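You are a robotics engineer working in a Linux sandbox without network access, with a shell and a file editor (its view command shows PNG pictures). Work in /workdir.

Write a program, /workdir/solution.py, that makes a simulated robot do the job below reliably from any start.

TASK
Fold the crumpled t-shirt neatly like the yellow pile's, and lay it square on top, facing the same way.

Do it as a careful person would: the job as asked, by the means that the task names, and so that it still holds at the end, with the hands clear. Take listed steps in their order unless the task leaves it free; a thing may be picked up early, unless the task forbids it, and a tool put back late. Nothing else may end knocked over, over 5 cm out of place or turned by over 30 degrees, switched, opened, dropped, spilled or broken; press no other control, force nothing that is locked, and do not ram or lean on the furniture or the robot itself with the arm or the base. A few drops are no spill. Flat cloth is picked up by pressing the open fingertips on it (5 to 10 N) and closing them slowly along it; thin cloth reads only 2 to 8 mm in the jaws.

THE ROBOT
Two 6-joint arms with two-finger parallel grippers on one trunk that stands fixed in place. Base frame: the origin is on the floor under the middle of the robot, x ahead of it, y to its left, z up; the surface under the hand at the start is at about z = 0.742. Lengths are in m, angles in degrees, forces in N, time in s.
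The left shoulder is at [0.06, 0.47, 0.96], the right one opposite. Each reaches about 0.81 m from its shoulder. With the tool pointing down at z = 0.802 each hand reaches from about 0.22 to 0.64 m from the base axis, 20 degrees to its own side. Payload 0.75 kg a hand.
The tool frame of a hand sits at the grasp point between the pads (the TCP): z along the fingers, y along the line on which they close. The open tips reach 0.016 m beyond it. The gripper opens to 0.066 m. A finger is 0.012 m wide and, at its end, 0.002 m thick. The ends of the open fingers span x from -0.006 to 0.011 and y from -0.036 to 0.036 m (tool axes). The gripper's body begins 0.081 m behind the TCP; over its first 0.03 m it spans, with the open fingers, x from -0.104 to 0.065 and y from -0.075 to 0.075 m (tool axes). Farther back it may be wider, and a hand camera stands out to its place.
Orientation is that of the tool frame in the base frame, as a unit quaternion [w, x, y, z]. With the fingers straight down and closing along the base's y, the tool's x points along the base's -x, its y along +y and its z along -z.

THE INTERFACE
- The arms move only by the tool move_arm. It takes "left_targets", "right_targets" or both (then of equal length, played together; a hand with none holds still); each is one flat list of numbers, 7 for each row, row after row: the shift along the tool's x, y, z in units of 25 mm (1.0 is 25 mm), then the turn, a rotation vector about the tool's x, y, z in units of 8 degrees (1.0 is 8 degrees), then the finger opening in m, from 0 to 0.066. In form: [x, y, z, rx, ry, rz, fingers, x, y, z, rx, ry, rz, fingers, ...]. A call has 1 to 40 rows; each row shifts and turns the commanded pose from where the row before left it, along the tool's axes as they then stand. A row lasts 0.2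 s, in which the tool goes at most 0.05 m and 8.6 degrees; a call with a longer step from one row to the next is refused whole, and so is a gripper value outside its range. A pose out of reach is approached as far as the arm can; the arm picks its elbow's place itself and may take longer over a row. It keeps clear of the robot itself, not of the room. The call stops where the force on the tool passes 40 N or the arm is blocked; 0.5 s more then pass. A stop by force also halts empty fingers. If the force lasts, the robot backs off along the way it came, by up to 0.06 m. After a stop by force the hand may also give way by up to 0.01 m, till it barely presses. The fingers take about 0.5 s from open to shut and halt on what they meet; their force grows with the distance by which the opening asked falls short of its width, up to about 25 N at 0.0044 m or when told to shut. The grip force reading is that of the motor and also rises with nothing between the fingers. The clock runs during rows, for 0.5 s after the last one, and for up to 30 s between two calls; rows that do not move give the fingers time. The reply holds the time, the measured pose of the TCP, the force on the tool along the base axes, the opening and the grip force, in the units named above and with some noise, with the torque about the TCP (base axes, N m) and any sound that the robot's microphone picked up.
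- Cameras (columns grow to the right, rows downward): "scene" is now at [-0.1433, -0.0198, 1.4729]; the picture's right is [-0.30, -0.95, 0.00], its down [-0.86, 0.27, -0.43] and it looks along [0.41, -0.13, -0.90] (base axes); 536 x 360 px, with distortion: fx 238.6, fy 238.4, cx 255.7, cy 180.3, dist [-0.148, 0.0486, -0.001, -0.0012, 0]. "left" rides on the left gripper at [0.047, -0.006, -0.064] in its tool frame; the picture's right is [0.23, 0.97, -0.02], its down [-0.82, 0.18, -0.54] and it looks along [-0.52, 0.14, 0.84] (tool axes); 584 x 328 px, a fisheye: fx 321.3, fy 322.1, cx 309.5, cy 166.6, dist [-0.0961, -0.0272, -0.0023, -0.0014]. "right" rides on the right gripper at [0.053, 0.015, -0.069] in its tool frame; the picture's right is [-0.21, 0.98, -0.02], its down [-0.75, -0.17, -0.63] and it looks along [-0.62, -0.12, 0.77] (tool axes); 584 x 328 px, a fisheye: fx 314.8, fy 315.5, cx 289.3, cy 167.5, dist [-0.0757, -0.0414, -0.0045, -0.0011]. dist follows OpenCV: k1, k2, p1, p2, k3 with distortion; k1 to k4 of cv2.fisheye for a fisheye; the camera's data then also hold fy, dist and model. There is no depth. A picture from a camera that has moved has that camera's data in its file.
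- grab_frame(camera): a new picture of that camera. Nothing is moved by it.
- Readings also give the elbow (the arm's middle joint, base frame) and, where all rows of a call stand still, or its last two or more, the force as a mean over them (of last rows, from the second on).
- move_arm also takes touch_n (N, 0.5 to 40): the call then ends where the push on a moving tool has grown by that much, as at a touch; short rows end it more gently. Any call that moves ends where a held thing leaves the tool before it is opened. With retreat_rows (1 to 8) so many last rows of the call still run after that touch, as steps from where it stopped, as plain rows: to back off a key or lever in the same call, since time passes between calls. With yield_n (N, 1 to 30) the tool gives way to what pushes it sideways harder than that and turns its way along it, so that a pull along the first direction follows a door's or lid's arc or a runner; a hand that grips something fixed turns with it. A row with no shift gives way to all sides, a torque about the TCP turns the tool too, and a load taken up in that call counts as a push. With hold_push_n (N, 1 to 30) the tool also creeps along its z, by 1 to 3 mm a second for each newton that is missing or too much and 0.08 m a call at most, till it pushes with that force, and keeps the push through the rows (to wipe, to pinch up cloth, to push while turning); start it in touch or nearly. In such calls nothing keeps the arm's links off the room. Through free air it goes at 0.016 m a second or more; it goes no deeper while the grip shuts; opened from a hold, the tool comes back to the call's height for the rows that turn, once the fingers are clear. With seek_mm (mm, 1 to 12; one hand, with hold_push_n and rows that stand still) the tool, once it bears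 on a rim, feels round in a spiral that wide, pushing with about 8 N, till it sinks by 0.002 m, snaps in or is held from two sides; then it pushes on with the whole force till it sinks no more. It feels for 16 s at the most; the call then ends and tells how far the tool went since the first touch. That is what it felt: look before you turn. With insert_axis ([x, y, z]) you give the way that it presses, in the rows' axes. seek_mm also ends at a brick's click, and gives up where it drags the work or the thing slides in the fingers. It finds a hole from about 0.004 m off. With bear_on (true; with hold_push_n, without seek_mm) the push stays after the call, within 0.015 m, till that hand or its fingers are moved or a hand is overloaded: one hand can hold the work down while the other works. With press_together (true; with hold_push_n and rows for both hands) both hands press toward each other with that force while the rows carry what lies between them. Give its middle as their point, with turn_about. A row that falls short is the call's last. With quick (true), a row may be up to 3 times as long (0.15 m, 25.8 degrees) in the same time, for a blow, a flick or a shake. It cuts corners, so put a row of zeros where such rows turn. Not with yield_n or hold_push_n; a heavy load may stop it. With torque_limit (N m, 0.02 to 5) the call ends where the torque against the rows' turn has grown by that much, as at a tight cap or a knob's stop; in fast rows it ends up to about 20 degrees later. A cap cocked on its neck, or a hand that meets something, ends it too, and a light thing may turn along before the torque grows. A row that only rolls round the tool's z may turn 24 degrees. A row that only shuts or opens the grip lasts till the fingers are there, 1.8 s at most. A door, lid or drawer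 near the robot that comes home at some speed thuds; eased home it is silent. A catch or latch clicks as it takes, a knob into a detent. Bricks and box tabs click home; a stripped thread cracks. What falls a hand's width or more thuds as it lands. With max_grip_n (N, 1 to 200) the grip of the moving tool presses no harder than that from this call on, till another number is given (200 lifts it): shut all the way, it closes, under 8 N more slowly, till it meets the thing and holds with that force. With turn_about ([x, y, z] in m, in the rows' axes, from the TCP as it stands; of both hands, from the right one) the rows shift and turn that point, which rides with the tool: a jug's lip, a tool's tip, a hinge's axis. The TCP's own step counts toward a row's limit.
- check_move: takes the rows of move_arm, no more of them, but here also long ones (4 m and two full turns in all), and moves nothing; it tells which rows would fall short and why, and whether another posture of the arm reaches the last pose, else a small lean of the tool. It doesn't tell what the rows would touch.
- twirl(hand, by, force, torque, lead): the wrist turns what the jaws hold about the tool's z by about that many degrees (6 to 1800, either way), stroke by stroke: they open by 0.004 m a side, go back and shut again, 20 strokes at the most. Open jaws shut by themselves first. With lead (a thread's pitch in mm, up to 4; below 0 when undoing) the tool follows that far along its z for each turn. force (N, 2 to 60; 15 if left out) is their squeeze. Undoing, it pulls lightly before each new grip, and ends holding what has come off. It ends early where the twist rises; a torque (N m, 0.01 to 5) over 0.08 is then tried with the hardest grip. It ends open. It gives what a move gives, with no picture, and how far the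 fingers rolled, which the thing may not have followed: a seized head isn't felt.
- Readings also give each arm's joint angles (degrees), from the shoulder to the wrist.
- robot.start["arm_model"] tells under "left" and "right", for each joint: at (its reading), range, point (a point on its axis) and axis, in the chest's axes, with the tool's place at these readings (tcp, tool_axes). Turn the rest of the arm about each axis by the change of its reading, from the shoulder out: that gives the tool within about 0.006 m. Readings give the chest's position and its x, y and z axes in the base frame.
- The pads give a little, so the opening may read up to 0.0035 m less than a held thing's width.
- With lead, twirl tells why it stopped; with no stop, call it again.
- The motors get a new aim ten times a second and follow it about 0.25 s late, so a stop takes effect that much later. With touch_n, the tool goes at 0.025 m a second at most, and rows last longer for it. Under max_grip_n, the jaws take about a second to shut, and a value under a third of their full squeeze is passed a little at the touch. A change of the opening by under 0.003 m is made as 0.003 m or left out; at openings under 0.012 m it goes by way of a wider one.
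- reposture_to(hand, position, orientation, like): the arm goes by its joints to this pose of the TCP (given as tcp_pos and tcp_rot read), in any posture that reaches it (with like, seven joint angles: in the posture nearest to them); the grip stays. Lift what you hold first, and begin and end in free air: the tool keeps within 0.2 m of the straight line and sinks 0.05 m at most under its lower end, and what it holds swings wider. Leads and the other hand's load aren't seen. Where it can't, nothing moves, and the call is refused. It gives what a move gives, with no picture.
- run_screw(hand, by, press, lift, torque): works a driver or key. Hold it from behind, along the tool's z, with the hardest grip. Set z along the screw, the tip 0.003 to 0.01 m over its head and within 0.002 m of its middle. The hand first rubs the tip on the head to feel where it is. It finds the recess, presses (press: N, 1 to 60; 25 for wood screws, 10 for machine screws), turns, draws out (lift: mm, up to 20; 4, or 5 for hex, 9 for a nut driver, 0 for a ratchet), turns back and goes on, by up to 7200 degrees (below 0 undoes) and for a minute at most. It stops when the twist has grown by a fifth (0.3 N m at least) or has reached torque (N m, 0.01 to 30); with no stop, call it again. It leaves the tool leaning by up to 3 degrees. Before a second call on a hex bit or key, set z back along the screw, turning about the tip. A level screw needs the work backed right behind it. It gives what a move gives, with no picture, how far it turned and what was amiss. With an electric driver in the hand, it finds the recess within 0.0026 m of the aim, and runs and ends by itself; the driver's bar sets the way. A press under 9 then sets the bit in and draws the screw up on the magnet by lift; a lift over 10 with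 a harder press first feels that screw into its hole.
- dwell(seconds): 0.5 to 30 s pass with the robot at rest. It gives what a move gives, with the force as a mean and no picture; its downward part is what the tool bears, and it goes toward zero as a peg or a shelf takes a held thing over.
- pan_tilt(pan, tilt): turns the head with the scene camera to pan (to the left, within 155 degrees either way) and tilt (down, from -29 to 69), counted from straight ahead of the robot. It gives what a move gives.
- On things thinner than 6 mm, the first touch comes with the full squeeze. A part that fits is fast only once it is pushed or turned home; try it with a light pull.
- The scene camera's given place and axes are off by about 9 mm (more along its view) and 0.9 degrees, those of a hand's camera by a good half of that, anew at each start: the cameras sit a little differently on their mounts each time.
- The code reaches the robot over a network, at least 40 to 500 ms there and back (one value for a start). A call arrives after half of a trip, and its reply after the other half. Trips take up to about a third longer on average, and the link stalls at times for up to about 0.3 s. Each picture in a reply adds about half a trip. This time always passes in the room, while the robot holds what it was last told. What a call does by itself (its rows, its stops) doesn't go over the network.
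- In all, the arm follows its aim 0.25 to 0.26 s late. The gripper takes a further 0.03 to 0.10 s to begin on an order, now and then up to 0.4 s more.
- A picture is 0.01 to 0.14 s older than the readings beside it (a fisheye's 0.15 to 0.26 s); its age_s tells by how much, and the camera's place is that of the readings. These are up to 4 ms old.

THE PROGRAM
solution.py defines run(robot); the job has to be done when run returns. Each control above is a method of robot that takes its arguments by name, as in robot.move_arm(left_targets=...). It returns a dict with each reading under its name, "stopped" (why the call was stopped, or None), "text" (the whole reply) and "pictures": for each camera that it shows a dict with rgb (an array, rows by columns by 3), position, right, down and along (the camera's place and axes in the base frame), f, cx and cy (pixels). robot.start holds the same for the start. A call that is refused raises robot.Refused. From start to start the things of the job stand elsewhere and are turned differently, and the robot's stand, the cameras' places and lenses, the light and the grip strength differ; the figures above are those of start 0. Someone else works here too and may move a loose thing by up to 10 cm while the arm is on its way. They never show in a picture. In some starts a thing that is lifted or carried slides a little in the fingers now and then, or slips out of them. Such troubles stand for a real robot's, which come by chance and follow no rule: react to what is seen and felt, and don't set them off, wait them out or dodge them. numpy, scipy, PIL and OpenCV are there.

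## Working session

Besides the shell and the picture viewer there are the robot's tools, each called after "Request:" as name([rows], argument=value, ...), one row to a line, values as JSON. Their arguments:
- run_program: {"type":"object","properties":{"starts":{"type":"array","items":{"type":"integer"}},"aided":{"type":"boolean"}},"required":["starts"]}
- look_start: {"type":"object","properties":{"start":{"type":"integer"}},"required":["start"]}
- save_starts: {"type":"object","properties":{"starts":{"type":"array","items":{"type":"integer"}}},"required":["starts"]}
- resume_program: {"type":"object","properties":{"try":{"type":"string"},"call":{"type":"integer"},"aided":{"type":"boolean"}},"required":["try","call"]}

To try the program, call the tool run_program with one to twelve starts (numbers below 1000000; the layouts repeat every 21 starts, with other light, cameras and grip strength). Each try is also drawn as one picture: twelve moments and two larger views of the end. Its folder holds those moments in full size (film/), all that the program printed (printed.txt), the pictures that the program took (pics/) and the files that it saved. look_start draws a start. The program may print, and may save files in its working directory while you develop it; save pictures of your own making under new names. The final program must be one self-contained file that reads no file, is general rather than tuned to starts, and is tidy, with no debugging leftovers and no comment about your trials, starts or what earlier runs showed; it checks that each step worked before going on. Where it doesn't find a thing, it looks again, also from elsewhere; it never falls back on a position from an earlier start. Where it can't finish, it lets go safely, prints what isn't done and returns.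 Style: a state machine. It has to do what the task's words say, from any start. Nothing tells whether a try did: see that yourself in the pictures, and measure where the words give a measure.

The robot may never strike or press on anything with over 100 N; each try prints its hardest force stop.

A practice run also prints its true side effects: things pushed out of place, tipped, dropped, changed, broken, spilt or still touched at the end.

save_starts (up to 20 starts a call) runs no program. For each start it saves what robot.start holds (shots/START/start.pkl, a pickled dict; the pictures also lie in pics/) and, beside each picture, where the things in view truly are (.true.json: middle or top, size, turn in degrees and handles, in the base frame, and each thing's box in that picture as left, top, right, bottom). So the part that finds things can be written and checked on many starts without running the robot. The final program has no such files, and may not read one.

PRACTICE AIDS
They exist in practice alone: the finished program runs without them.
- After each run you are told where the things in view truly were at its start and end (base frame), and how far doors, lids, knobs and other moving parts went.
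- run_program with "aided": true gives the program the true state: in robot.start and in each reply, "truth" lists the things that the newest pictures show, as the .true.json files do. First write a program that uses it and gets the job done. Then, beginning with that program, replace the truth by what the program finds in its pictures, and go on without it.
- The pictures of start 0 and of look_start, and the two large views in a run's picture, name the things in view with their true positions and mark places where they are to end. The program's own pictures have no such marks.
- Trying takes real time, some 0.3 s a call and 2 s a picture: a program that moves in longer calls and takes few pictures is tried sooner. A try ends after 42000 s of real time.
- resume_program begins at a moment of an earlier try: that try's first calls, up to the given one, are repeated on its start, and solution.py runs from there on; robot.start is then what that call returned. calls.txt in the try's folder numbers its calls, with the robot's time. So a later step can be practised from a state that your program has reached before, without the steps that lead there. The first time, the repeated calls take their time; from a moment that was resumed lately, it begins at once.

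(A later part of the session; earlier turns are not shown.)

```bash
cd /workdir && cat src/35_push.py src/40_bench.py
```

```text
# ---------------------------------------------------------------- sliding the pile

class Push:
    """A steady push by the right hand's two fingertips on one side of a box, which takes it to another frame."""

    def __init__(self, box, goal):
        self.box, self.end = box, Box(goal.centre, goal.facing, box.size)
        self.turn = wrap(goal.facing - box.facing)
        way = Frame(box.centre, box.facing + self.turn / 2).local(goal.centre)
        self.length, self.toward = max(np.linalg.norm(way), 1e-4), 90 * round(heading(way) / 90)
        drift = np.radians(heading(way) - self.toward)
        self.depth = box.size[self.toward // 90 % 2] / 2 + 0.005
        # The table's friction has its line of action between the fingertips, so the box stays square to them.
        lever = box.size.prod() / 7 * np.radians(self.turn) / self.length
        self.offset = -self.depth * np.tan(drift) - lever / np.cos(drift)
        self.strain = max(abs(drift) / np.radians(11), abs(self.offset) / 0.035)

    def after(self, share):
        """The box's frame after a share of the way."""
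        centre = self.box.centre + share * turn2((share - 1) * self.turn / 2) @ (self.end.centre - self.box.centre)
        return Frame(centre, self.box.facing + share * self.turn)

    def fingers(self, share, gap=0.0):
        """The fingertips' frame after a share of the way, a gap short of the box."""
        box = self.after(share)
        frame = Frame(box.centre, box.facing + self.toward)
        return Frame(frame.place([-self.depth - gap, self.offset]), frame.facing)

    def cost(self):
        ends = np.array([self.fingers(0, 0.025).centre, self.fingers(1, 0.02).centre])
        beyond = max(0, STAND_EDGE + 0.03 - ends[:, 0].min(), np.linalg.norm(ends - SHOULDER[RIGHT][:2], axis=1).max() - 0.61)
        return 1 + 2 * self.length + 1.2 * self.strain ** 4 + 150 * beyond


def next_push(box, goal, leftmost):
    """The first of the one or two pushes that take a box close to a goal most surely."""
    def cost(first):
        return first.cost() + Push(first.end, goal).cost()

    near = [Frame(goal.centre + 0.008 * direction(a), goal.facing + turn) for a in range(0, 360, 45) for turn in (-4, -2, 0, 2, 4)]
    single = min((Push(box, stop) for stop in near), key=Push.cost)
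    low, high = np.sort([box.centre, goal.centre], axis=0)
    low, high = low - [0.015, 0.06], np.minimum(high + 0.06, [1, max(high[1], leftmost) + 0.01])
    middle = goal.facing + wrap(box.facing - goal.facing) / 2
    firsts = [Push(box, Frame((x, y), middle + turn)) for turn in range(-35, 36, 7)
              for x in np.arange(low[0], high[0], 0.012) for y in np.arange(low[1], high[1], 0.02)]
    first = min((push for push in firsts if push.strain < 1), key=cost, default=single)
    if Push(box, goal).cost() < min(single.cost() + 0.3, cost(first)):
        return Push(box, goal)
    return single if single.cost() < cost(first) else first


# ---------------------------------------------------------------- looking, touching, pinching

ROUGH_TABLE_Z, PILE_HEIGHT, FOLDED_HEIGHT = 0.742, 0.04, 0.028
PARKED = {LEFT: waypoint((0.27, 0.52), 1.04, 0, 0, WIDE), RIGHT: waypoint((0.27, -0.60), 1.06, 0, 0, WIDE)}
SIGHTING_PLACES = [{LEFT: (0.30, 0.38), RIGHT: (0.32, -0.48)}, {LEFT: (0.55, 0.33), RIGHT: (0.30, -0.22)},
                   {LEFT: (0.42, 0.30), RIGHT: (0.35, -0.03)}, {LEFT: (0.45, 0.10), RIGHT: (0.52, -0.25)},
                   {LEFT: (0.29, 0.10), RIGHT: (0.58, -0.48)}]
LEEWAY = 0.025          # between the edges of the folded shirt and those of the pile
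PINCH_PRESS = 6
PINCH_ROLLS = (0, -5, 5, 0, -9, 9)      # a tilted hand touches with one fingertip only: each empty pinch tries the next
BRISK = {"speed": 0.4, "quick": True}


class Bench:
    """The robot at the table: what it has measured there and its basic handling of cloth."""

    def __init__(self, robot):
        self.robot, self.arms = robot, Arms(robot)
        self.cam = self.pile = None
        self.table_z = ROUGH_TABLE_Z
        self.empties = dict.fromkeys(HANDS, 0)
        self.skew = 0.0         # how far the right hand's fingertips are turned from where they are read
        self.load = None        # with the shirt on the pile: the pile's frame as seen from that shirt's mark

    def picture(self):
        picture = self.robot.grab_frame(camera="scene")["pictures"]["scene"]
        return {**(self.cam or picture), "rgb": picture["rgb"]}

    def over(self, xy, height, yaw, pitch=0.0, opening=SHUT, roll=0.0):
        return waypoint(xy, self.table_z + height, yaw, pitch, opening, roll)

    def grip(self, hand, xy, yaw=None, pitch=0.0, opening=0.035):
        """The open fingertips set on the table at a place, or None if the hand can't do that."""
        if STAND_EDGE - 0.02 < xy[0] < STAND_EDGE:
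            xy = (STAND_EDGE, xy[1])
        pose = stance(hand, at(xy, self.table_z), yaw, pitch)
        return pose and self.over(xy, 0, *pose, opening)

    def go(self, paths, leeway=0.0, **options):
        """Follows the paths; leeway is how far short of their ends the arms' reach may leave the hands."""
        arms = self.arms
        if not arms.move(paths, **options):
            short = max(np.linalg.norm(arms.tip(hand) - path[-1][:3]) for hand, path in paths.items())
            if arms.reading["stopped"] or short > leeway:
                raise Setback(f"a move fell short ({arms.reading['stopped'] or 'out of reach'})")

    def carry(self, paths, speed=0.15):
        self.go(paths, leeway=0.07, speed=speed, smooth=True)
        if not all(self.arms.holds(hand) for hand in paths):
            raise Setback("the cloth slipped out of the fingers")

    def park(self):
        """Takes the open hands out of the camera's way."""
        arms, goal = self.arms, self.arms.goal
        paths = {hand: [changed(goal[hand], z=max(goal[hand][2], self.table_z + 0.14)), changed(PARKED[hand], opening=goal[hand][5])]
                 for hand in HANDS if goal[hand][5] != SHUT and np.linalg.norm(goal[hand][:3] - PARKED[hand][:3]) > 0.01}
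        if paths and not arms.move(paths, **BRISK):
            for hand, path in paths.items():
                if arms.tip(hand)[2] < self.table_z + 0.1:
                    raise Setback("a hand did not rise")
                arms.reposture(hand, path[-1])

    def look(self):
        self.park()
        self.cam = self.picture()

    def find_pile(self):
        """Finds the pile in the last picture, near where it should be. Tells whether it shows."""
        if self.load:
            top = self.on_pile()
            mark = top and top.mark()
            piles = [Box(mark.place(self.load.centre), mark.facing + self.load.facing, self.pile.size)] if mark else []
        else:
            piles = find_piles(TopView(self.cam, self.table_z + PILE_HEIGHT))
        piles = [pile for pile in piles if not self.pile or pile.within(self.pile, 0.25, 60)]
        self.pile = piles[0] if piles else self.pile
        return bool(piles)

    def beside_pile(self, thickness=0.006):
        """The shirt that the last picture shows beside the pile, or None."""
        view = TopView(self.cam, self.table_z + thickness)
        pieces = view.cloth(leave_out=grown(self.pile.cover(view, self.table_z, self.table_z + PILE_HEIGHT), 2))
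        return Shirt(view, pieces[0]) if pieces and area_of(pieces[0]) > 0.1 * SHIRT_AREA else None

    def on_pile(self):
        """The cloth at the pile's place, as the last picture shows it at the height of a shirt laid on top."""
        view = TopView(self.cam, self.table_z + PILE_HEIGHT + FOLDED_HEIGHT)
        shirts = [Shirt(view, piece) for piece in view.cloth()]
        return max(shirts, key=lambda shirt: shirt.depth(self.pile.centre)[0], default=None)

    def disorder(self, top):
        """How far the shirt on the pile overhangs, lies off its middle or is turned, as a share of what is allowed."""
        if top is None or top.sun is None or self.beside_pile():
            return np.inf
        pile, mark = self.pile, top.mark()
        overhang = -depth_map(pile.cover(top.view, self.table_z, self.table_z + 1.5 * PILE_HEIGHT))(top.outline).min()
        return max(overhang / LEEWAY, np.abs(pile.local(mark.centre)).max() / LEEWAY, abs(wrap(mark.facing - pile.facing)) / 8)

    def calibrate(self, pan, tilt):
        """Turns the head and shows the fingertips to its camera at several places to find its true pose."""
        self.cam = None
        self.arms.send(HANDS, self.robot.pan_tilt, pan=pan, tilt=tilt)
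        self.arms.offset = {hand: np.zeros(2) for hand in HANDS}
        self.park()
        empty, sightings = self.picture(), []
        for places in SIGHTING_PLACES:
            self.go({hand: [self.over(xy, 0.115, 0, 0, WIDE)] for hand, xy in places.items()})
            cam = self.picture()
            for hand in HANDS:
                pos, rot = self.arms.read_pose(hand)
                shift = find_fingers(cam, empty["rgb"], pos, rot, self.arms.width(hand))
                if shift is not None:
                    sightings.append((hand, self.arms.tip(hand), project(cam, self.arms.tip(hand)) + shift))
        if min(sum(s[0] == hand for s in sightings) for hand in HANDS) < 3:
            raise Lost("the fingertips were not seen")
        cam, offset, misfit = fit_camera(empty, sightings)
        if misfit > 2:
            raise Lost("the fingertips' sightings don't agree")
        self.cam, self.arms.offset = cam, offset

    def touch(self, hand, xy, highest, lowest):
        """The height of what lies at a place, by two touches that agree."""
        pose = stance(hand, at(xy, self.table_z + lowest))
        if pose is None:
            raise Setback("a place to touch is out of reach")
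        self.go({hand: [self.over(xy, highest + 0.06, *pose, 0.03), self.over(xy, highest, *pose, 0.03)]})
        heights = [np.inf]
        for _ in range(8):
            if self.arms.move({hand: [self.over(xy, lowest, *pose, 0.03)]}, touch_n=4):
                break
            heights.append(self.arms.tip(hand)[2])
            if abs(heights[-1] - heights[-2]) < 0.0015:
                return heights[-1]
        raise Setback("nothing was felt where a surface should be")

    def pinch(self, grips):
        """Presses the open fingertips on the cloth at a waypoint for each hand, and shuts them along it."""
        arms = self.arms
        grips = {hand: changed(grip, roll=PINCH_ROLLS[self.empties[hand] % len(PINCH_ROLLS)]) for hand, grip in grips.items()}

        def above(hand, lift, correction=(0, 0)):
            grip = grips[hand]
            lower_tip = grip[5] / 2 * abs(tool_pose(hand, grip)[1][2, 1])
            return changed(grip, xy=grip[:2] + correction, z=grip[2] + lower_tip + lift)

        self.go({hand: [above(hand, 0.10)] for hand in grips}, **BRISK)
        self.go({hand: [above(hand, 0.03)] for hand in grips})
        lag = {hand: above(hand, 0.03)[:3] - arms.tip(hand) for hand in grips}
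        skid = {hand: 0.003 * direction(bearing(hand, grips[hand])) for hand in grips}
        self.go({hand: [above(hand, 0.003 + lag[hand][2], lag[hand][:2] - skid[hand])] for hand in grips}, speed=0.08)
        still = {hand: arms.goal[hand] for hand in grips}
        shut = {hand: changed(still[hand], opening=SHUT) for hand in grips}
        arms.play([still, still, still, shut, shut, shut], hold_push_n=PINCH_PRESS)
        arms.resume_from_readings(list(grips))
        self.go({hand: [changed(arms.goal[hand], z=arms.goal[hand][2] + 0.04)] for hand in grips}, speed=0.11)
        for hand in grips:
            self.empties[hand] += not arms.holds(hand)
        if not all(arms.holds(hand) for hand in grips):
            raise Setback("a pinch came up empty")

    def pull(self):
        """How hard cloth draws the two hands together."""
        arms = self.arms
        return (arms.force(RIGHT) - arms.force(LEFT)) @ unit(arms.tip(LEFT) - arms.tip(RIGHT)) / 2

    def lay(self, end, span, *legs):
        """Lifts cloth that both hands hold and lays it down.

        The hands stay a span apart across the frame `end`, or less if the cloth is taut before that.
        Each leg gives distances ahead of that frame with heights, and may give the left hand a lead and a pitch.
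        """
        grips = dict(self.arms.goal)
        swing = wrap(end.facing - across(grips[LEFT], grips[RIGHT]).facing)
        width = min(span, apart(*grips.values()) + 0.04)

        def point(hand, ahead, height, lead=0.0, pitch=0.0):
            place, pitch = ([ahead + lead, width / 2], pitch) if hand == LEFT else ([ahead, -width / 2], 0.0)
            return self.over(end.place(place), height, grips[hand][3] + swing, pitch)

        self.carry({hand: [point(hand, *legs[0][0])] for hand in HANDS}, speed=0.18)
        while width < span and self.pull() < 7:
            width = min(span, width + 0.04)
            self.carry({hand: [point(hand, *legs[0][0])] for hand in HANDS})
        for leg in legs:
            self.carry({hand: [point(hand, *place) for place in leg] for hand in HANDS})

    def push_pile(self, push):
        """Slides the pile with the flanks of the right hand's open fingers, and learns how askew they are."""
        if push.length > 0.22:
            push = Push(push.box, push.after(0.45))
        middle = push.fingers(0.5)
        half_turns = round((bearing(RIGHT, middle.centre) - middle.facing) / 180)
        skew = self.skew + 2 * np.sin(np.radians(push.toward))
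        # An arm that pushes away from its shoulder sags as it goes, and has little room to lean.
        heights, speed = (np.full(9, 0.014), 0.12) if push.toward else (np.linspace(0.009, 0.02, 9), 0.08)

        def point(share, gap, height):
            fingers = push.fingers(share, gap)
            room = min(apart(fingers.centre, SHOULDER[RIGHT]) - 0.225, fingers.centre[0] - 0.28)
            lean = FINGER_TAPER if push.toward else np.clip(np.degrees(room / (WRIST_TO_TCP + TIP)), 0, FINGER_TAPER)
            return self.over(fingers.centre, height, fingers.facing - skew + 180 * half_turns, lean * (-1) ** half_turns, WIDE)

        self.go({RIGHT: [point(0, 0.028, 0.16)]}, **BRISK)
        self.go({RIGHT: [point(0, 0.028, 0.01)]}, leeway=0.02)
        self.pile = push.end
        self.go({RIGHT: [point(i / 8, 0, height) for i, height in enumerate(heights)]}, leeway=0.05, speed=speed, smooth=True)
        self.go({RIGHT: [point(1, 0.02, heights[-1]), point(1, 0.025, 0.15)]}, leeway=0.02)
        self.look()
        if not self.find_pile():
            raise Setback("the pile was not seen after a push")
        self.skew = np.clip(self.skew + 0.7 * wrap(self.pile.facing - push.end.facing), -9, 9)

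    def withdraw(self, hands, opening=None):
        """Draws hands back along their fingers."""
        goal = self.arms.goal
        clear = {hand: goal[hand][:3] - 0.07 * tool_pose(hand, goal[hand])[1][:, 2] for hand in hands}
        self.go({hand: [changed(goal[hand], opening=opening),
                        changed(goal[hand], xy=clear[hand], z=clear[hand][2], opening=opening)] for hand in hands})

    def let_go(self, opening=0.04):
        shut = [hand for hand in HANDS if self.arms.goal[hand][5] == SHUT]
        if shut:
            self.withdraw(shut, opening)

    def set_down(self):
        """Lowers cloth that hangs from the hands onto the free part of the table, and lets go."""
        goal = self.arms.goal
        high = [hand for hand in HANDS if goal[hand][5] == SHUT and goal[hand][2] > self.table_z + 0.16]
        if any(self.arms.holds(hand) for hand in high):
            middle = np.mean([goal[hand][:2] for hand in high], axis=0)
            shift = np.clip(middle, (0.42, 0.08), (0.48, 0.15)) - middle
            self.arms.move({hand: [changed(goal[hand], xy=goal[hand][:2] + shift, z=self.table_z + 0.08)] for hand in high})
        self.let_go()
```

```bash
cd /workdir && cat src/50_job.py
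```

```text
# ---------------------------------------------------------------- the job

# Ways of laying down cloth that hangs from both hands: (distance ahead of where the hands end, height).
DRAPE = np.array([(0.38, 0.37), (0.30, 0.32), (0.18, 0.25), (0.08, 0.14), (0.0, 0.014)])
ZIGZAG = ([(0.20, 0.36, 0.0, 8), (-0.025, 0.39)],
          [(-0.01, 0.35), (0.08, 0.27, 0.0, 4), (0.238, 0.212, 0.015, 10)],
          [(0.165, 0.18, 0.005, 6), (0.11, 0.128), (0.05, 0.078), (0.0, 0.07)])
DOUBLE_OVER = [(0.23, 0.265), (0.22, 0.225), (0.14, 0.14), (0.05, 0.06), (0.0, 0.022)]
LONG_DRAPE = [(0.425, 0.46), (0.42, 0.39), (0.23, 0.26), (0.11, 0.14), (0.025, 0.03), (0.0, 0.014)]

# Where the halved shirt is pinched, from its panel's right corner at the waist (toward the collar, to its left).
CREASE = {LEFT: np.array([0.018, -0.004]), RIGHT: np.array([0.162, 0.004])}
CREASE_OPENING = 0.052
CREASE_ALLOWANCE = np.array([0.004, 0.016])     # for the cloth that spreads beyond the pinches when they open

HALVING_PLACE = Frame((0.398, 0.230), -70)      # of the halved shirt's waist
WORK_PLACE = Frame((0.378, -0.127), -14)        # of the pile while both hands have to reach it
DROP_PLACE = (0.40, 0.17)                       # of a shirt that has to be begun afresh
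OUT, BACK = "out", "back"                       # the ways of the pile, to its work place and home

HEAD_POSES = [(-5, 50), (-12, 55), (3, 46)]
FREE_YAW = {LEFT: -40.0, RIGHT: 45.0}
MOST_STEPS, MOST_SURVEYS, MOST_PUSHES, MOST_FOLDS = 130, 7, 12, 3


class Job:
    """The state machine: each state is a method that does one step and returns the next state."""

    def __init__(self, robot):
        self.bench = Bench(robot)
        self.visits = collections.Counter()
        self.openings = 0       # how often in a row the heap has been drawn open
        self.spreads = 0        # how often in a row the shirt has been laid out flat
        self.halved = False     # whether it has been folded in half
        self.ridged = False     # whether it lies on the pile as the fingers left it
        self.folds = 0          # how often it has been laid on the pile
        self.grips = None       # where the next step takes the cloth
        self.crease = None      # where that is on the halved shirt, from its middle
        self.home = None        # where the pile belongs
        self.pile_away = False
        self.pushes = collections.Counter()     # how often in a row it has been pushed the same way

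    def run(self):
        state = self.survey
        while state:
            self.visits[state.__name__] += 1
            try:
                if self.visits.total() > MOST_STEPS:
                    raise Failure("it took too many steps")
                state = state()
            except Setback as setback:
                print(f"{state.__name__}: {setback}")
                state = self.survey if isinstance(setback, Lost) else self.recover
            except Failure as failure:
                state = self.give_up(failure)

    @property
    def free_y(self):
        """The table is free to the left of this line."""
        return float(np.clip(self.home.corners[:, 1].max(), -0.17, -0.10))

    def recover(self):
        self.bench.set_down()
        return self.assess if self.bench.cam and self.home else self.survey

    def give_up(self, reason):
        """Lets go, puts the pile back if it can, and tells what isn't done."""
        bench = self.bench
        with contextlib.suppress(Setback, Failure):
            bench.set_down()
            bench.look()
            while self.pile_away and bench.find_pile():
                self.return_pile()
        with contextlib.suppress(Setback):
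            bench.let_go()
            bench.park()
        if not bench.load:
            print(f"Not done: the shirt does not lie folded on the pile ({reason}).")
        if self.pile_away:
            print(f"Not done: the pile is not back in its place ({reason}).")

    # Looking

    def survey(self):
        """Turns the head to a new place, calibrates its camera and finds the pile."""
        bench = self.bench
        if self.visits["survey"] > MOST_SURVEYS:
            raise Failure("the shirt and the pile were not found")
        bench.set_down()
        pan, tilt = HEAD_POSES[(self.visits["survey"] - 1) % len(HEAD_POSES)]
        bench.calibrate(pan, tilt)
        if self.home:
            return self.assess
        bench.look()
        if not bench.find_pile():
            raise Lost("the pile is not in view")
        return self.feel_table

    def feel_table(self):
        """Feels how high the table is, at a bare place."""
        bench = self.bench
        shirt = bench.beside_pile()
        if shirt is None:
            raise Lost("the loose shirt is not in view")
        bare = np.array([(0.40, 0.36), (0.30, 0.40), (0.52, 0.38), (0.36, 0.05)])
        bench.table_z = bench.touch(LEFT, bare[np.maximum(shirt.depth(bare), -0.08).argmin()], 0.025, -0.025)
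        bench.find_pile()
        self.home = bench.pile
        return self.assess

    def assess(self):
        """Looks at what the last step has left and chooses the next one."""
        bench, last_pile = self.bench, self.bench.pile
        bench.look()
        pile_shows = bench.find_pile()
        shirt = bench.beside_pile(0.013 if self.halved else 0.006)
        if bench.load and pile_shows:
            return self.return_pile
        if shirt is None and self.visits["fold_onto_pile"] and (not bench.load or self.visits["survey"] > 2):
            bench.pile = last_pile
            return self.inspect
        if shirt is None:
            raise Lost("the loose shirt is not in view")
        state = pile_shows and self.halved and self.plan_side_folds(shirt)
        if not state and (self.pile_away or not pile_shows) and bench.pile.gap(shirt.outline).min() < 0.04:
            return self.clear_pile
        if not pile_shows:
            raise Lost("the pile is not in view")
        if not self.pile_away and not bench.pile.within(self.home, 0.025, 12):
            self.home = bench.pile
        if state:
            return state
        self.halved = False
        return self.return_pile if self.pile_away else self.plan_half_fold(shirt) or self.plan_unfolding(shirt)

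    # Unfolding

    def plan_pair(self, left, right):
        """Chooses a grip for each hand at these places. Tells whether both can be taken."""
        swing = across(left, right).facing
        self.grips = {hand: self.bench.grip(hand, xy, FREE_YAW[hand] + swing) for hand, xy in zip(HANDS, (left, right))}
        return abs(swing) < 125 and apart(left, right) > 0.15 and all(grip is not None for grip in self.grips.values())

    def plan_unfolding(self, shirt):
        """Takes the first way to go on that both hands can reach, else one hand draws the shirt out."""
        options, hem = [], None if shirt.heaped or self.spreads > 5 else shirt.hem()
        if hem:
            same_face = [(hem, self.spread_by_hem)]
            other_face = [(hem[::-1], self.spread_by_hem), (shirt.flank(hem), self.spread)]
            options += other_face + same_face if shirt.flat and not shirt.sun else same_face + other_face
        if self.openings < (3 if shirt.heaped else 1):
            options.append((shirt.side_corners(), self.open_heap))
        if self.spreads < 2:
            options += [(ends, self.spread) for ends in shirt.edges()]
        for places, state in options:
            if self.plan_pair(*places):
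                return state
        corners = shirt.corners()
        first = self.visits["draw_out"] % 3
        for hand, state in ((LEFT, self.draw_out), (RIGHT, self.fetch)):
            for xy in corners[first:] + corners[:first] + [shirt.centre]:
                self.grips = {hand: self.bench.grip(hand, xy)}
                if self.grips[hand] is not None:
                    return state
        raise Failure("the shirt lies out of reach")

    def lay_out(self, end, span, *legs, opening=0.04):
        self.bench.pinch(self.grips)
        self.halved = False
        self.bench.lay(end, span, *legs)
        self.bench.let_go(opening)
        return self.assess

    def open_heap(self):
        """Lifts the heap by a corner on each side, draws the two apart and lays it down."""
        self.openings += 1
        return self.lay_out(Frame((0.355, 0.16), -20), 0.41, DRAPE * [0.95, 0.92])

    def spread(self):
        """Hangs the shirt from two places of one side and lays it down crosswise, where both hands can take its hem."""
        self.spreads += 1
        return self.lay_out(Frame((0.30, 0.04), 0), min(apart(*self.grips.values()), 0.28), DRAPE)

    def spread_by_hem(self):
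        """Hangs the shirt from both ends of its hem and lays it out flat, with the collar ahead."""
        self.spreads += 1
        return self.lay_out(Frame((0.295, self.free_y + 0.31), -15), 0.268, LONG_DRAPE)

    def fetch(self):
        """Lifts the shirt with one hand and sets it down on the free part of the table."""
        bench, (hand,) = self.bench, self.grips
        self.halved, self.openings, self.spreads = False, 0, 0
        bench.pinch(self.grips)
        lifted, yaw = changed(bench.arms.goal[hand], z=bench.table_z + 0.36), bearing(hand, DROP_PLACE)
        bench.carry({hand: [lifted, bench.over(DROP_PLACE, 0.42, yaw), bench.over(DROP_PLACE, 0.08, yaw)]})
        bench.let_go()
        return self.assess

    def draw_out(self):
        """Hangs the shirt from one corner and trails it along the table, so that the opposite corner lies farthest."""
        bench = self.bench
        self.openings, self.spreads = 3, 0
        bench.pinch(self.grips)
        lifted = changed(bench.arms.goal[LEFT], z=bench.table_z + 0.1)
        bench.carry({LEFT: [lifted, bench.over((0.44, self.free_y + 0.06), 0.52, -55)]}, speed=0.22)
        bench.carry({LEFT: [bench.over((0.44, self.free_y + 0.55), 0.04, -55)]}, speed=0.22)
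        return self.stretch

    def stretch(self):
        """Takes the trailing corner as well and lays the shirt out between the two."""
        bench = self.bench
        bench.look()
        held, shirt = bench.arms.tip(LEFT)[:2], bench.beside_pile()
        grip = shirt and bench.grip(RIGHT, shirt.far_end(held), FREE_YAW[RIGHT])
        if grip is None or apart(grip, held) < 0.2:
            raise Setback("the trailing corner can't be taken")
        self.grips = {RIGHT: grip}
        return self.lay_out(Frame((0.355, 0.16), -20), apart(grip, held), DRAPE * [0.95, 0.92])

    # Folding

    def plan_half_fold(self, shirt):
        waist = shirt.waist(0.97 * self.bench.pile.size[0])
        if waist is None:
            return None
        pleated, hem = np.ptp(shirt.sun.local(shirt.outline)[:, 1]) < 0.95 * SLEEVE_SPAN, shirt.hem()
        if pleated and self.spreads < 2 and hem and self.plan_pair(*hem):
            return self.spread_by_hem
        facing = across(*waist).facing
        yaws = {LEFT: facing - 90, RIGHT: facing + 90}
        self.grips = {hand: self.bench.grip(hand, xy, yaws[hand]) for hand, xy in zip(HANDS, waist)}
        if abs(facing) < 50 and all(grip is not None and abs(grip[3] - yaws[hand]) < 32 for hand, grip in self.grips.items()):
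            return self.fold_in_half

    def fold_in_half(self):
        """Lifts the shirt by its waist and lays it down with the collar's half on top."""
        self.lay_out(HALVING_PLACE, apart(*self.grips.values()) + 0.008, DOUBLE_OVER, opening=0.03)
        self.halved = True
        self.openings = self.spreads = 0
        return self.assess

    def plan_side_folds(self, shirt):
        pile = self.bench.pile
        panel = shirt.halved(pile.size[1])
        if panel is None:
            return None
        self.crease = {hand: CREASE[hand] - panel.size / 2 for hand in HANDS}
        self.grips = {hand: self.bench.grip(hand, panel.place(self.crease[hand]), panel.facing, pitch, CREASE_OPENING)
                      for hand, pitch in zip(HANDS, (0, -26))}
        if all(grip is not None and abs(grip[3] - panel.facing) < 32 for grip in self.grips.values()):
            return self.fold_onto_pile if self.pile_arrived(OUT) else self.bring_pile

    def fold_onto_pile(self):
        """Lifts the shirt by its right crease, so that this side falls behind it, and lays it on the pile over its left side."""
        pile = self.bench.pile
        end = across(*(pile.place(self.crease[hand] + CREASE_ALLOWANCE) for hand in HANDS))
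        self.ridged = True
        self.lay_out(end, apart(*self.grips.values()) + 0.008, *ZIGZAG, opening=0.03)
        self.folds += 1
        return self.inspect

    def smooth(self):
        """Flattens the ridge that the pinches have left, by opening the fingers on it at three places."""
        bench, pile, path = self.bench, self.bench.pile, []
        self.ridged = False
        for ahead in (0.27, -0.06, -0.38):
            low = bench.over(pile.place(pile.size * [ahead, -0.35]), PILE_HEIGHT + 0.016, pile.facing, 0, 0.013)
            opened = changed(low, xy=low[:2] + 0.006 * direction(pile.facing - 90), opening=0.035)
            path += [changed(low, z=low[2] + 0.055), low, low, low, opened, opened, changed(opened, z=low[2] + 0.055)]
        bench.go({RIGHT: [changed(path[0], z=bench.table_z + 0.15)]}, **BRISK)
        bench.go({RIGHT: path}, leeway=0.02)
        return self.inspect

    def inspect(self):
        """Checks that the shirt lies square on the pile, before the pile goes back and after."""
        bench = self.bench
        bench.look()
        top, pile = bench.on_pile(), bench.pile
        disorder = bench.disorder(top)
        # Once the pile has gone back under the shirt, its place is known less well.
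        neat = disorder < (1.6 if bench.load else 1.0)
        if not neat and (self.folds < MOST_FOLDS or disorder == np.inf):
            print("inspect: the shirt does not lie square on the pile")
            return self.clear_pile
        if self.ridged:
            return self.smooth
        if self.pile_away:
            mark = top.mark()
            bench.load = Frame(mark.local(pile.centre), pile.facing - mark.facing)
            return self.return_pile
        print("The shirt lies folded on the pile." if neat else "Not done: the shirt lies on the pile, but not square.")
        return None

    def clear_pile(self):
        """Chooses where to take the shirt off the pile, or away from it."""
        bench, pile = self.bench, self.bench.pile
        bench.load = None
        shirt = bench.beside_pile()
        beside = [(xy, 0.0) for xy in sorted(shirt.corners() if shirt else [], key=pile.gap)[::-1] if pile.gap(xy) > 0.04]
        on_top = pile.place(0.05 * direction(120 * (self.visits["clear_pile"] - 1)))
        for (xy, height), hand in itertools.product(beside + [(on_top, PILE_HEIGHT + 0.006)], (RIGHT, LEFT)):
            grip = bench.grip(hand, xy)
            if grip is not None:
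                self.grips = {hand: changed(grip, z=grip[2] + height)}
                return self.fetch
        raise Failure("the shirt lies out of reach")

    # Moving the pile

    def pile_goal(self, way):
        facing = np.clip(self.bench.pile.facing, WORK_PLACE.facing - 3, WORK_PLACE.facing + 3)
        return self.home if way == BACK else Frame(WORK_PLACE.centre, facing)

    def pile_arrived(self, way):
        """Whether the pile is near enough to its goal; after many pushes, less near will do."""
        slack = np.clip((self.pushes[way] + 1) / 4, 1, 2)
        return self.bench.pile.within(self.pile_goal(way), slack * 0.015, slack * 8)

    def slide_pile(self, way):
        self.pile_away, self.pushes = True, collections.Counter({way: self.pushes[way] + 1})
        if self.pushes[way] > MOST_PUSHES:
            raise Failure("the pile doesn't go where it is pushed")
        self.bench.push_pile(next_push(self.bench.pile, self.pile_goal(way), WORK_PLACE.centre[1]))

    def bring_pile(self):
        """Slides the pile to where both hands reach it."""
        self.slide_pile(OUT)
        return self.assess if self.pile_arrived(OUT) else self.bring_pile

    def return_pile(self):
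        """Slides the pile back to its place."""
        if not self.pile_arrived(BACK):
            self.slide_pile(BACK)
            return self.return_pile
        self.pile_away = False
        return self.inspect if self.bench.load else self.assess


def run(robot):
    Job(robot).run()
```

```bash
cd /workdir && cat dev/build.sh dev/wrap.py dev/ed.py dev/sum.sh dev/last.sh; ls dev; ls | head -80
```

```text
#!/bin/bash
# build.sh [experiment.py ...] : src + experiment + logging wrapper
cd /workdir; cat src/*.py "$@" dev/wrap.py > solution.py; python3 -m py_compile solution.py


# ======== practice logging ========
import pickle as _pickle, time as _time, builtins as _bi
np.set_printoptions(precision=3, suppress=True, linewidth=200)
_EV = []
def print(*a, **k):
    with open('log.txt', 'a') as f: _bi.print(*a, file=f)
def note(kind, **k):
    _EV.append(dict(kind=kind, **k)); _pickle.dump(_EV, open('ev.pkl', 'wb'))
class _Proxy:
    def __init__(s, r): s._r = r; s.n = 0; s.truth = None; s.t = r.start.get('t', 0); s.w0 = _time.time()
    def __getattr__(s, name):
        f = getattr(s._r, name)
        if name in ('start', 'Refused'): return f
        def g(**k):
            r = f(**k); s.n += 1; s.t = r.get('t', s.t)
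            if name == 'grab_frame':
                s.truth = r.get('truth')
            if name == 'move_arm':
                hs = [h for h in HANDS if h + '_targets' in k]
                odd = [l for l in r['text'].split('\n') if not l.startswith(('left_', 'right_', 'chest', 'head', 't:', 'left joints', 'right joints', 'stops so far'))]
                print(f"  #{s.n} t={s.t} w={_time.time()-s.w0:.0f} rows={len(k[hs[0]+'_targets'])//7}", {a: b for a, b in k.items() if 'targets' not in a} or '', odd or '')
                for h in hs:
                    A = _ARMS[0]
                    print('      ', h[0], 'goal', A.goal[h][:5], 'err', np.round((np.array(r[h+'_tcp_pos']) - A.sent[h][0]) * 1e3), 'F', r[h+'_ft_force'], 'M', np.round(A.read_pose(h)[1].T @ r[h+'_moment'], 2).tolist(), 'w', r[h+'_gripper_width'], r[h+'_grasp_force'], 'J', [round(j) for j in r.get(h+'_joint angles', [])])
            return {a: b for a, b in r.items() if a != 'truth'}
        return g
_ARMS = []
_ai = Arms.__init__
def _ai2(s, r): _ai(s, r); _ARMS[:] = [s]
Arms.__init__ = _ai2
_bp = Bench.picture
def _bp2(s):
    c = _bp(s)
    if s.cam is not None:
        import sys
        who = '/'.join(sys._getframe(i).f_code.co_name for i in (3, 2))
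        print(f'  picture {len(_EV)} call #{s.robot.n} {who}')
        note('pic', who=who, cam=c, zt=s.table_z, ph=PILE_HEIGHT, off=s.arms.offset, truth=s.robot.truth, n=s.robot.n, t=s.robot.t, goal=dict(s.arms.goal), sent=dict(s.arms.sent),
             pile=None if s.pile is None else (s.pile.centre, s.pile.facing, s.pile.size), memo=_memo())
    return c
Bench.picture = _bp2
_pi = Bench.pinch
def _pi2(s, grips, *a, **k):
    print('  pinch', grips, a, k); note('pinch', grips={h: (g[:2], *g[2:]) for h, g in grips.items()}); return _pi(s, grips, *a, **k)
Bench.pinch = _pi2
_JOB = []
def _memo():
    if not _JOB: return None
    return {k: (('Box', v.centre, v.facing, v.size) if isinstance(v, Box) else v.copy() if hasattr(v, 'copy') else v) for k, v in _JOB[0].__dict__.items() if k not in ('bench', 'grips')}
def _logged(name):
    f = getattr(Job, name)
    def g(s):
        _JOB[:] = [s]; print('STATE', name, 'call', s.bench.robot.n, 'wall', round(_time.time() - s.bench.robot.w0))
        if name in globals().get('LIMITS', {}) and s.visits[name] > LIMITS[name]: raise Failure('dev limit ' + name)
        return f(s)
    g.__name__ = name; setattr(Job, name, g)
import inspect as _in
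for _n, _f in list(vars(Job).items()):
    if _in.isfunction(_f) and _f.__code__.co_argcount == 1 and _n != 'run': _logged(_n)
_ds = Bench.disorder
def _ds2(s, top):
    d = _ds(s, top); p = s.pile; m = top and top.mark(); t = truth_of(s, 'yellow souv')
    print('DISORDER', round(d, 2), m and (p.local(m.centre), round(m.facing - p.facing)),
          t and (round(t[0]['top_z'] - s.table_z - 0.042, 3), np.round(p.local(np.array(t[0]['corners'])[:, :2]) * 1000).astype(int).tolist()))
    return d
Bench.disorder = _ds2
def truth_of(b, name):
    return [t for t in (b.robot.truth or []) if t['name'].startswith(name)]
_pp = Bench.push_pile
def _pp2(s, p):
    q = p if p.length <= 0.22 else Push(p.box, p.after(0.45))
    try: _pp(s, p)
    finally: print('PUSH', q.toward, round(q.strain, 2), 'len', round(q.length, 2), 'aim', q.end.centre, round(q.end.facing), 'miss', q.end.local(s.pile.centre), round(s.pile.facing - q.end.facing, 1), 'skew', round(s.skew, 1),
                   [(s.pile.local(t['centre'][:2]), round(t['yaw'] + 90 - s.pile.facing)) for t in truth_of(s, 'folded yellow')])
Bench.push_pile = _pp2
_hv = Shirt.halved
def _hv2(s, w):
    b = _hv(s, w); print('HALVED', round(s.area / SHIRT_AREA, 2), b and (b.centre, round(b.facing, 1), b.size, b.local(s.sun.centre))); return b
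Shirt.halved = _hv2
_run = run
def run(robot):
    try: _run(_Proxy(robot))
    except Exception:
        import traceback; print(traceback.format_exc()); _bi.print('CRASH')
def sub(path, old, new):
    path='/workdir/'+path; s=open(path).read(); assert s.count(old)==1, (path, old, s.count(old)); open(path,'w').write(s.replace(old,new))
def cut(path, start, stop, new):
    path='/workdir/'+path; s=open(path).read(); assert s.count(start)==1,(start,s.count(start)); i=s.index(start); j=s.index(stop,i+1) if stop else len(s); open(path,'w').write(s[:i]+new+s[j:])
H,A,K,C,B,J=('src/00_head.py','src/10_arms.py','src/20_camera.py','src/30_cloth.py','src/40_bench.py','src/50_job.py')
#!/bin/bash
# sum.sh RUN : state sequences and messages
cd /workdir; date
for d in $(ls -dv runs/$1_start*); do echo "== ${d##*start}: $(grep -E '^STATE' $d/log.txt | awk '$2!="assess"{printf "%s ",$2}')"; grep -vE '^(STATE|  )' $d/log.txt | grep -v "pile: stop" | cut -c1-200; done
cd /workdir; date; d=$(ls -d runs/* | tail -1); echo $d; cut -c1-150 $d/log.txt | grep -A5 hold_push | grep -v "^  #"; grep -vE "^(  |STATE)" $d/log.txt
all.py
build.sh
cal_fit.py
cal_model.py
cal_view.py
caldata.pkl
cams005.pkl
close.py
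e1.py
e2.py
e3.py
e4.py
e5.py
e6.py
ed.py
el.py
el2.py
end.py
env.py
ex.py
fin.py
geo.py
gr.py
grid.py
half.py
hm.py
ids.py
last.sh
lib0.py
mkids.py
mkstate.py
mkvar.py
mock.py
pick.py
piles.json
res.py
seq.py
show.py
side.py
state.py
stg.py
sum.sh
t10.py
t11.py
t12.py
t13.py
t14.py
t15.py
t16.py
t17.py
t18.py
t19.py
t20.py
t21.py
t22.py
t23.py
t24.py
t5.py
t6.py
t7.py
t8.py
t9.py
var.py
viz.py
wrap.py
x1.py
x2.py
x3.py
__pycache__
dev
m1.png
m2.png
old
pics
runs
shots
solution.py
src
start0
```

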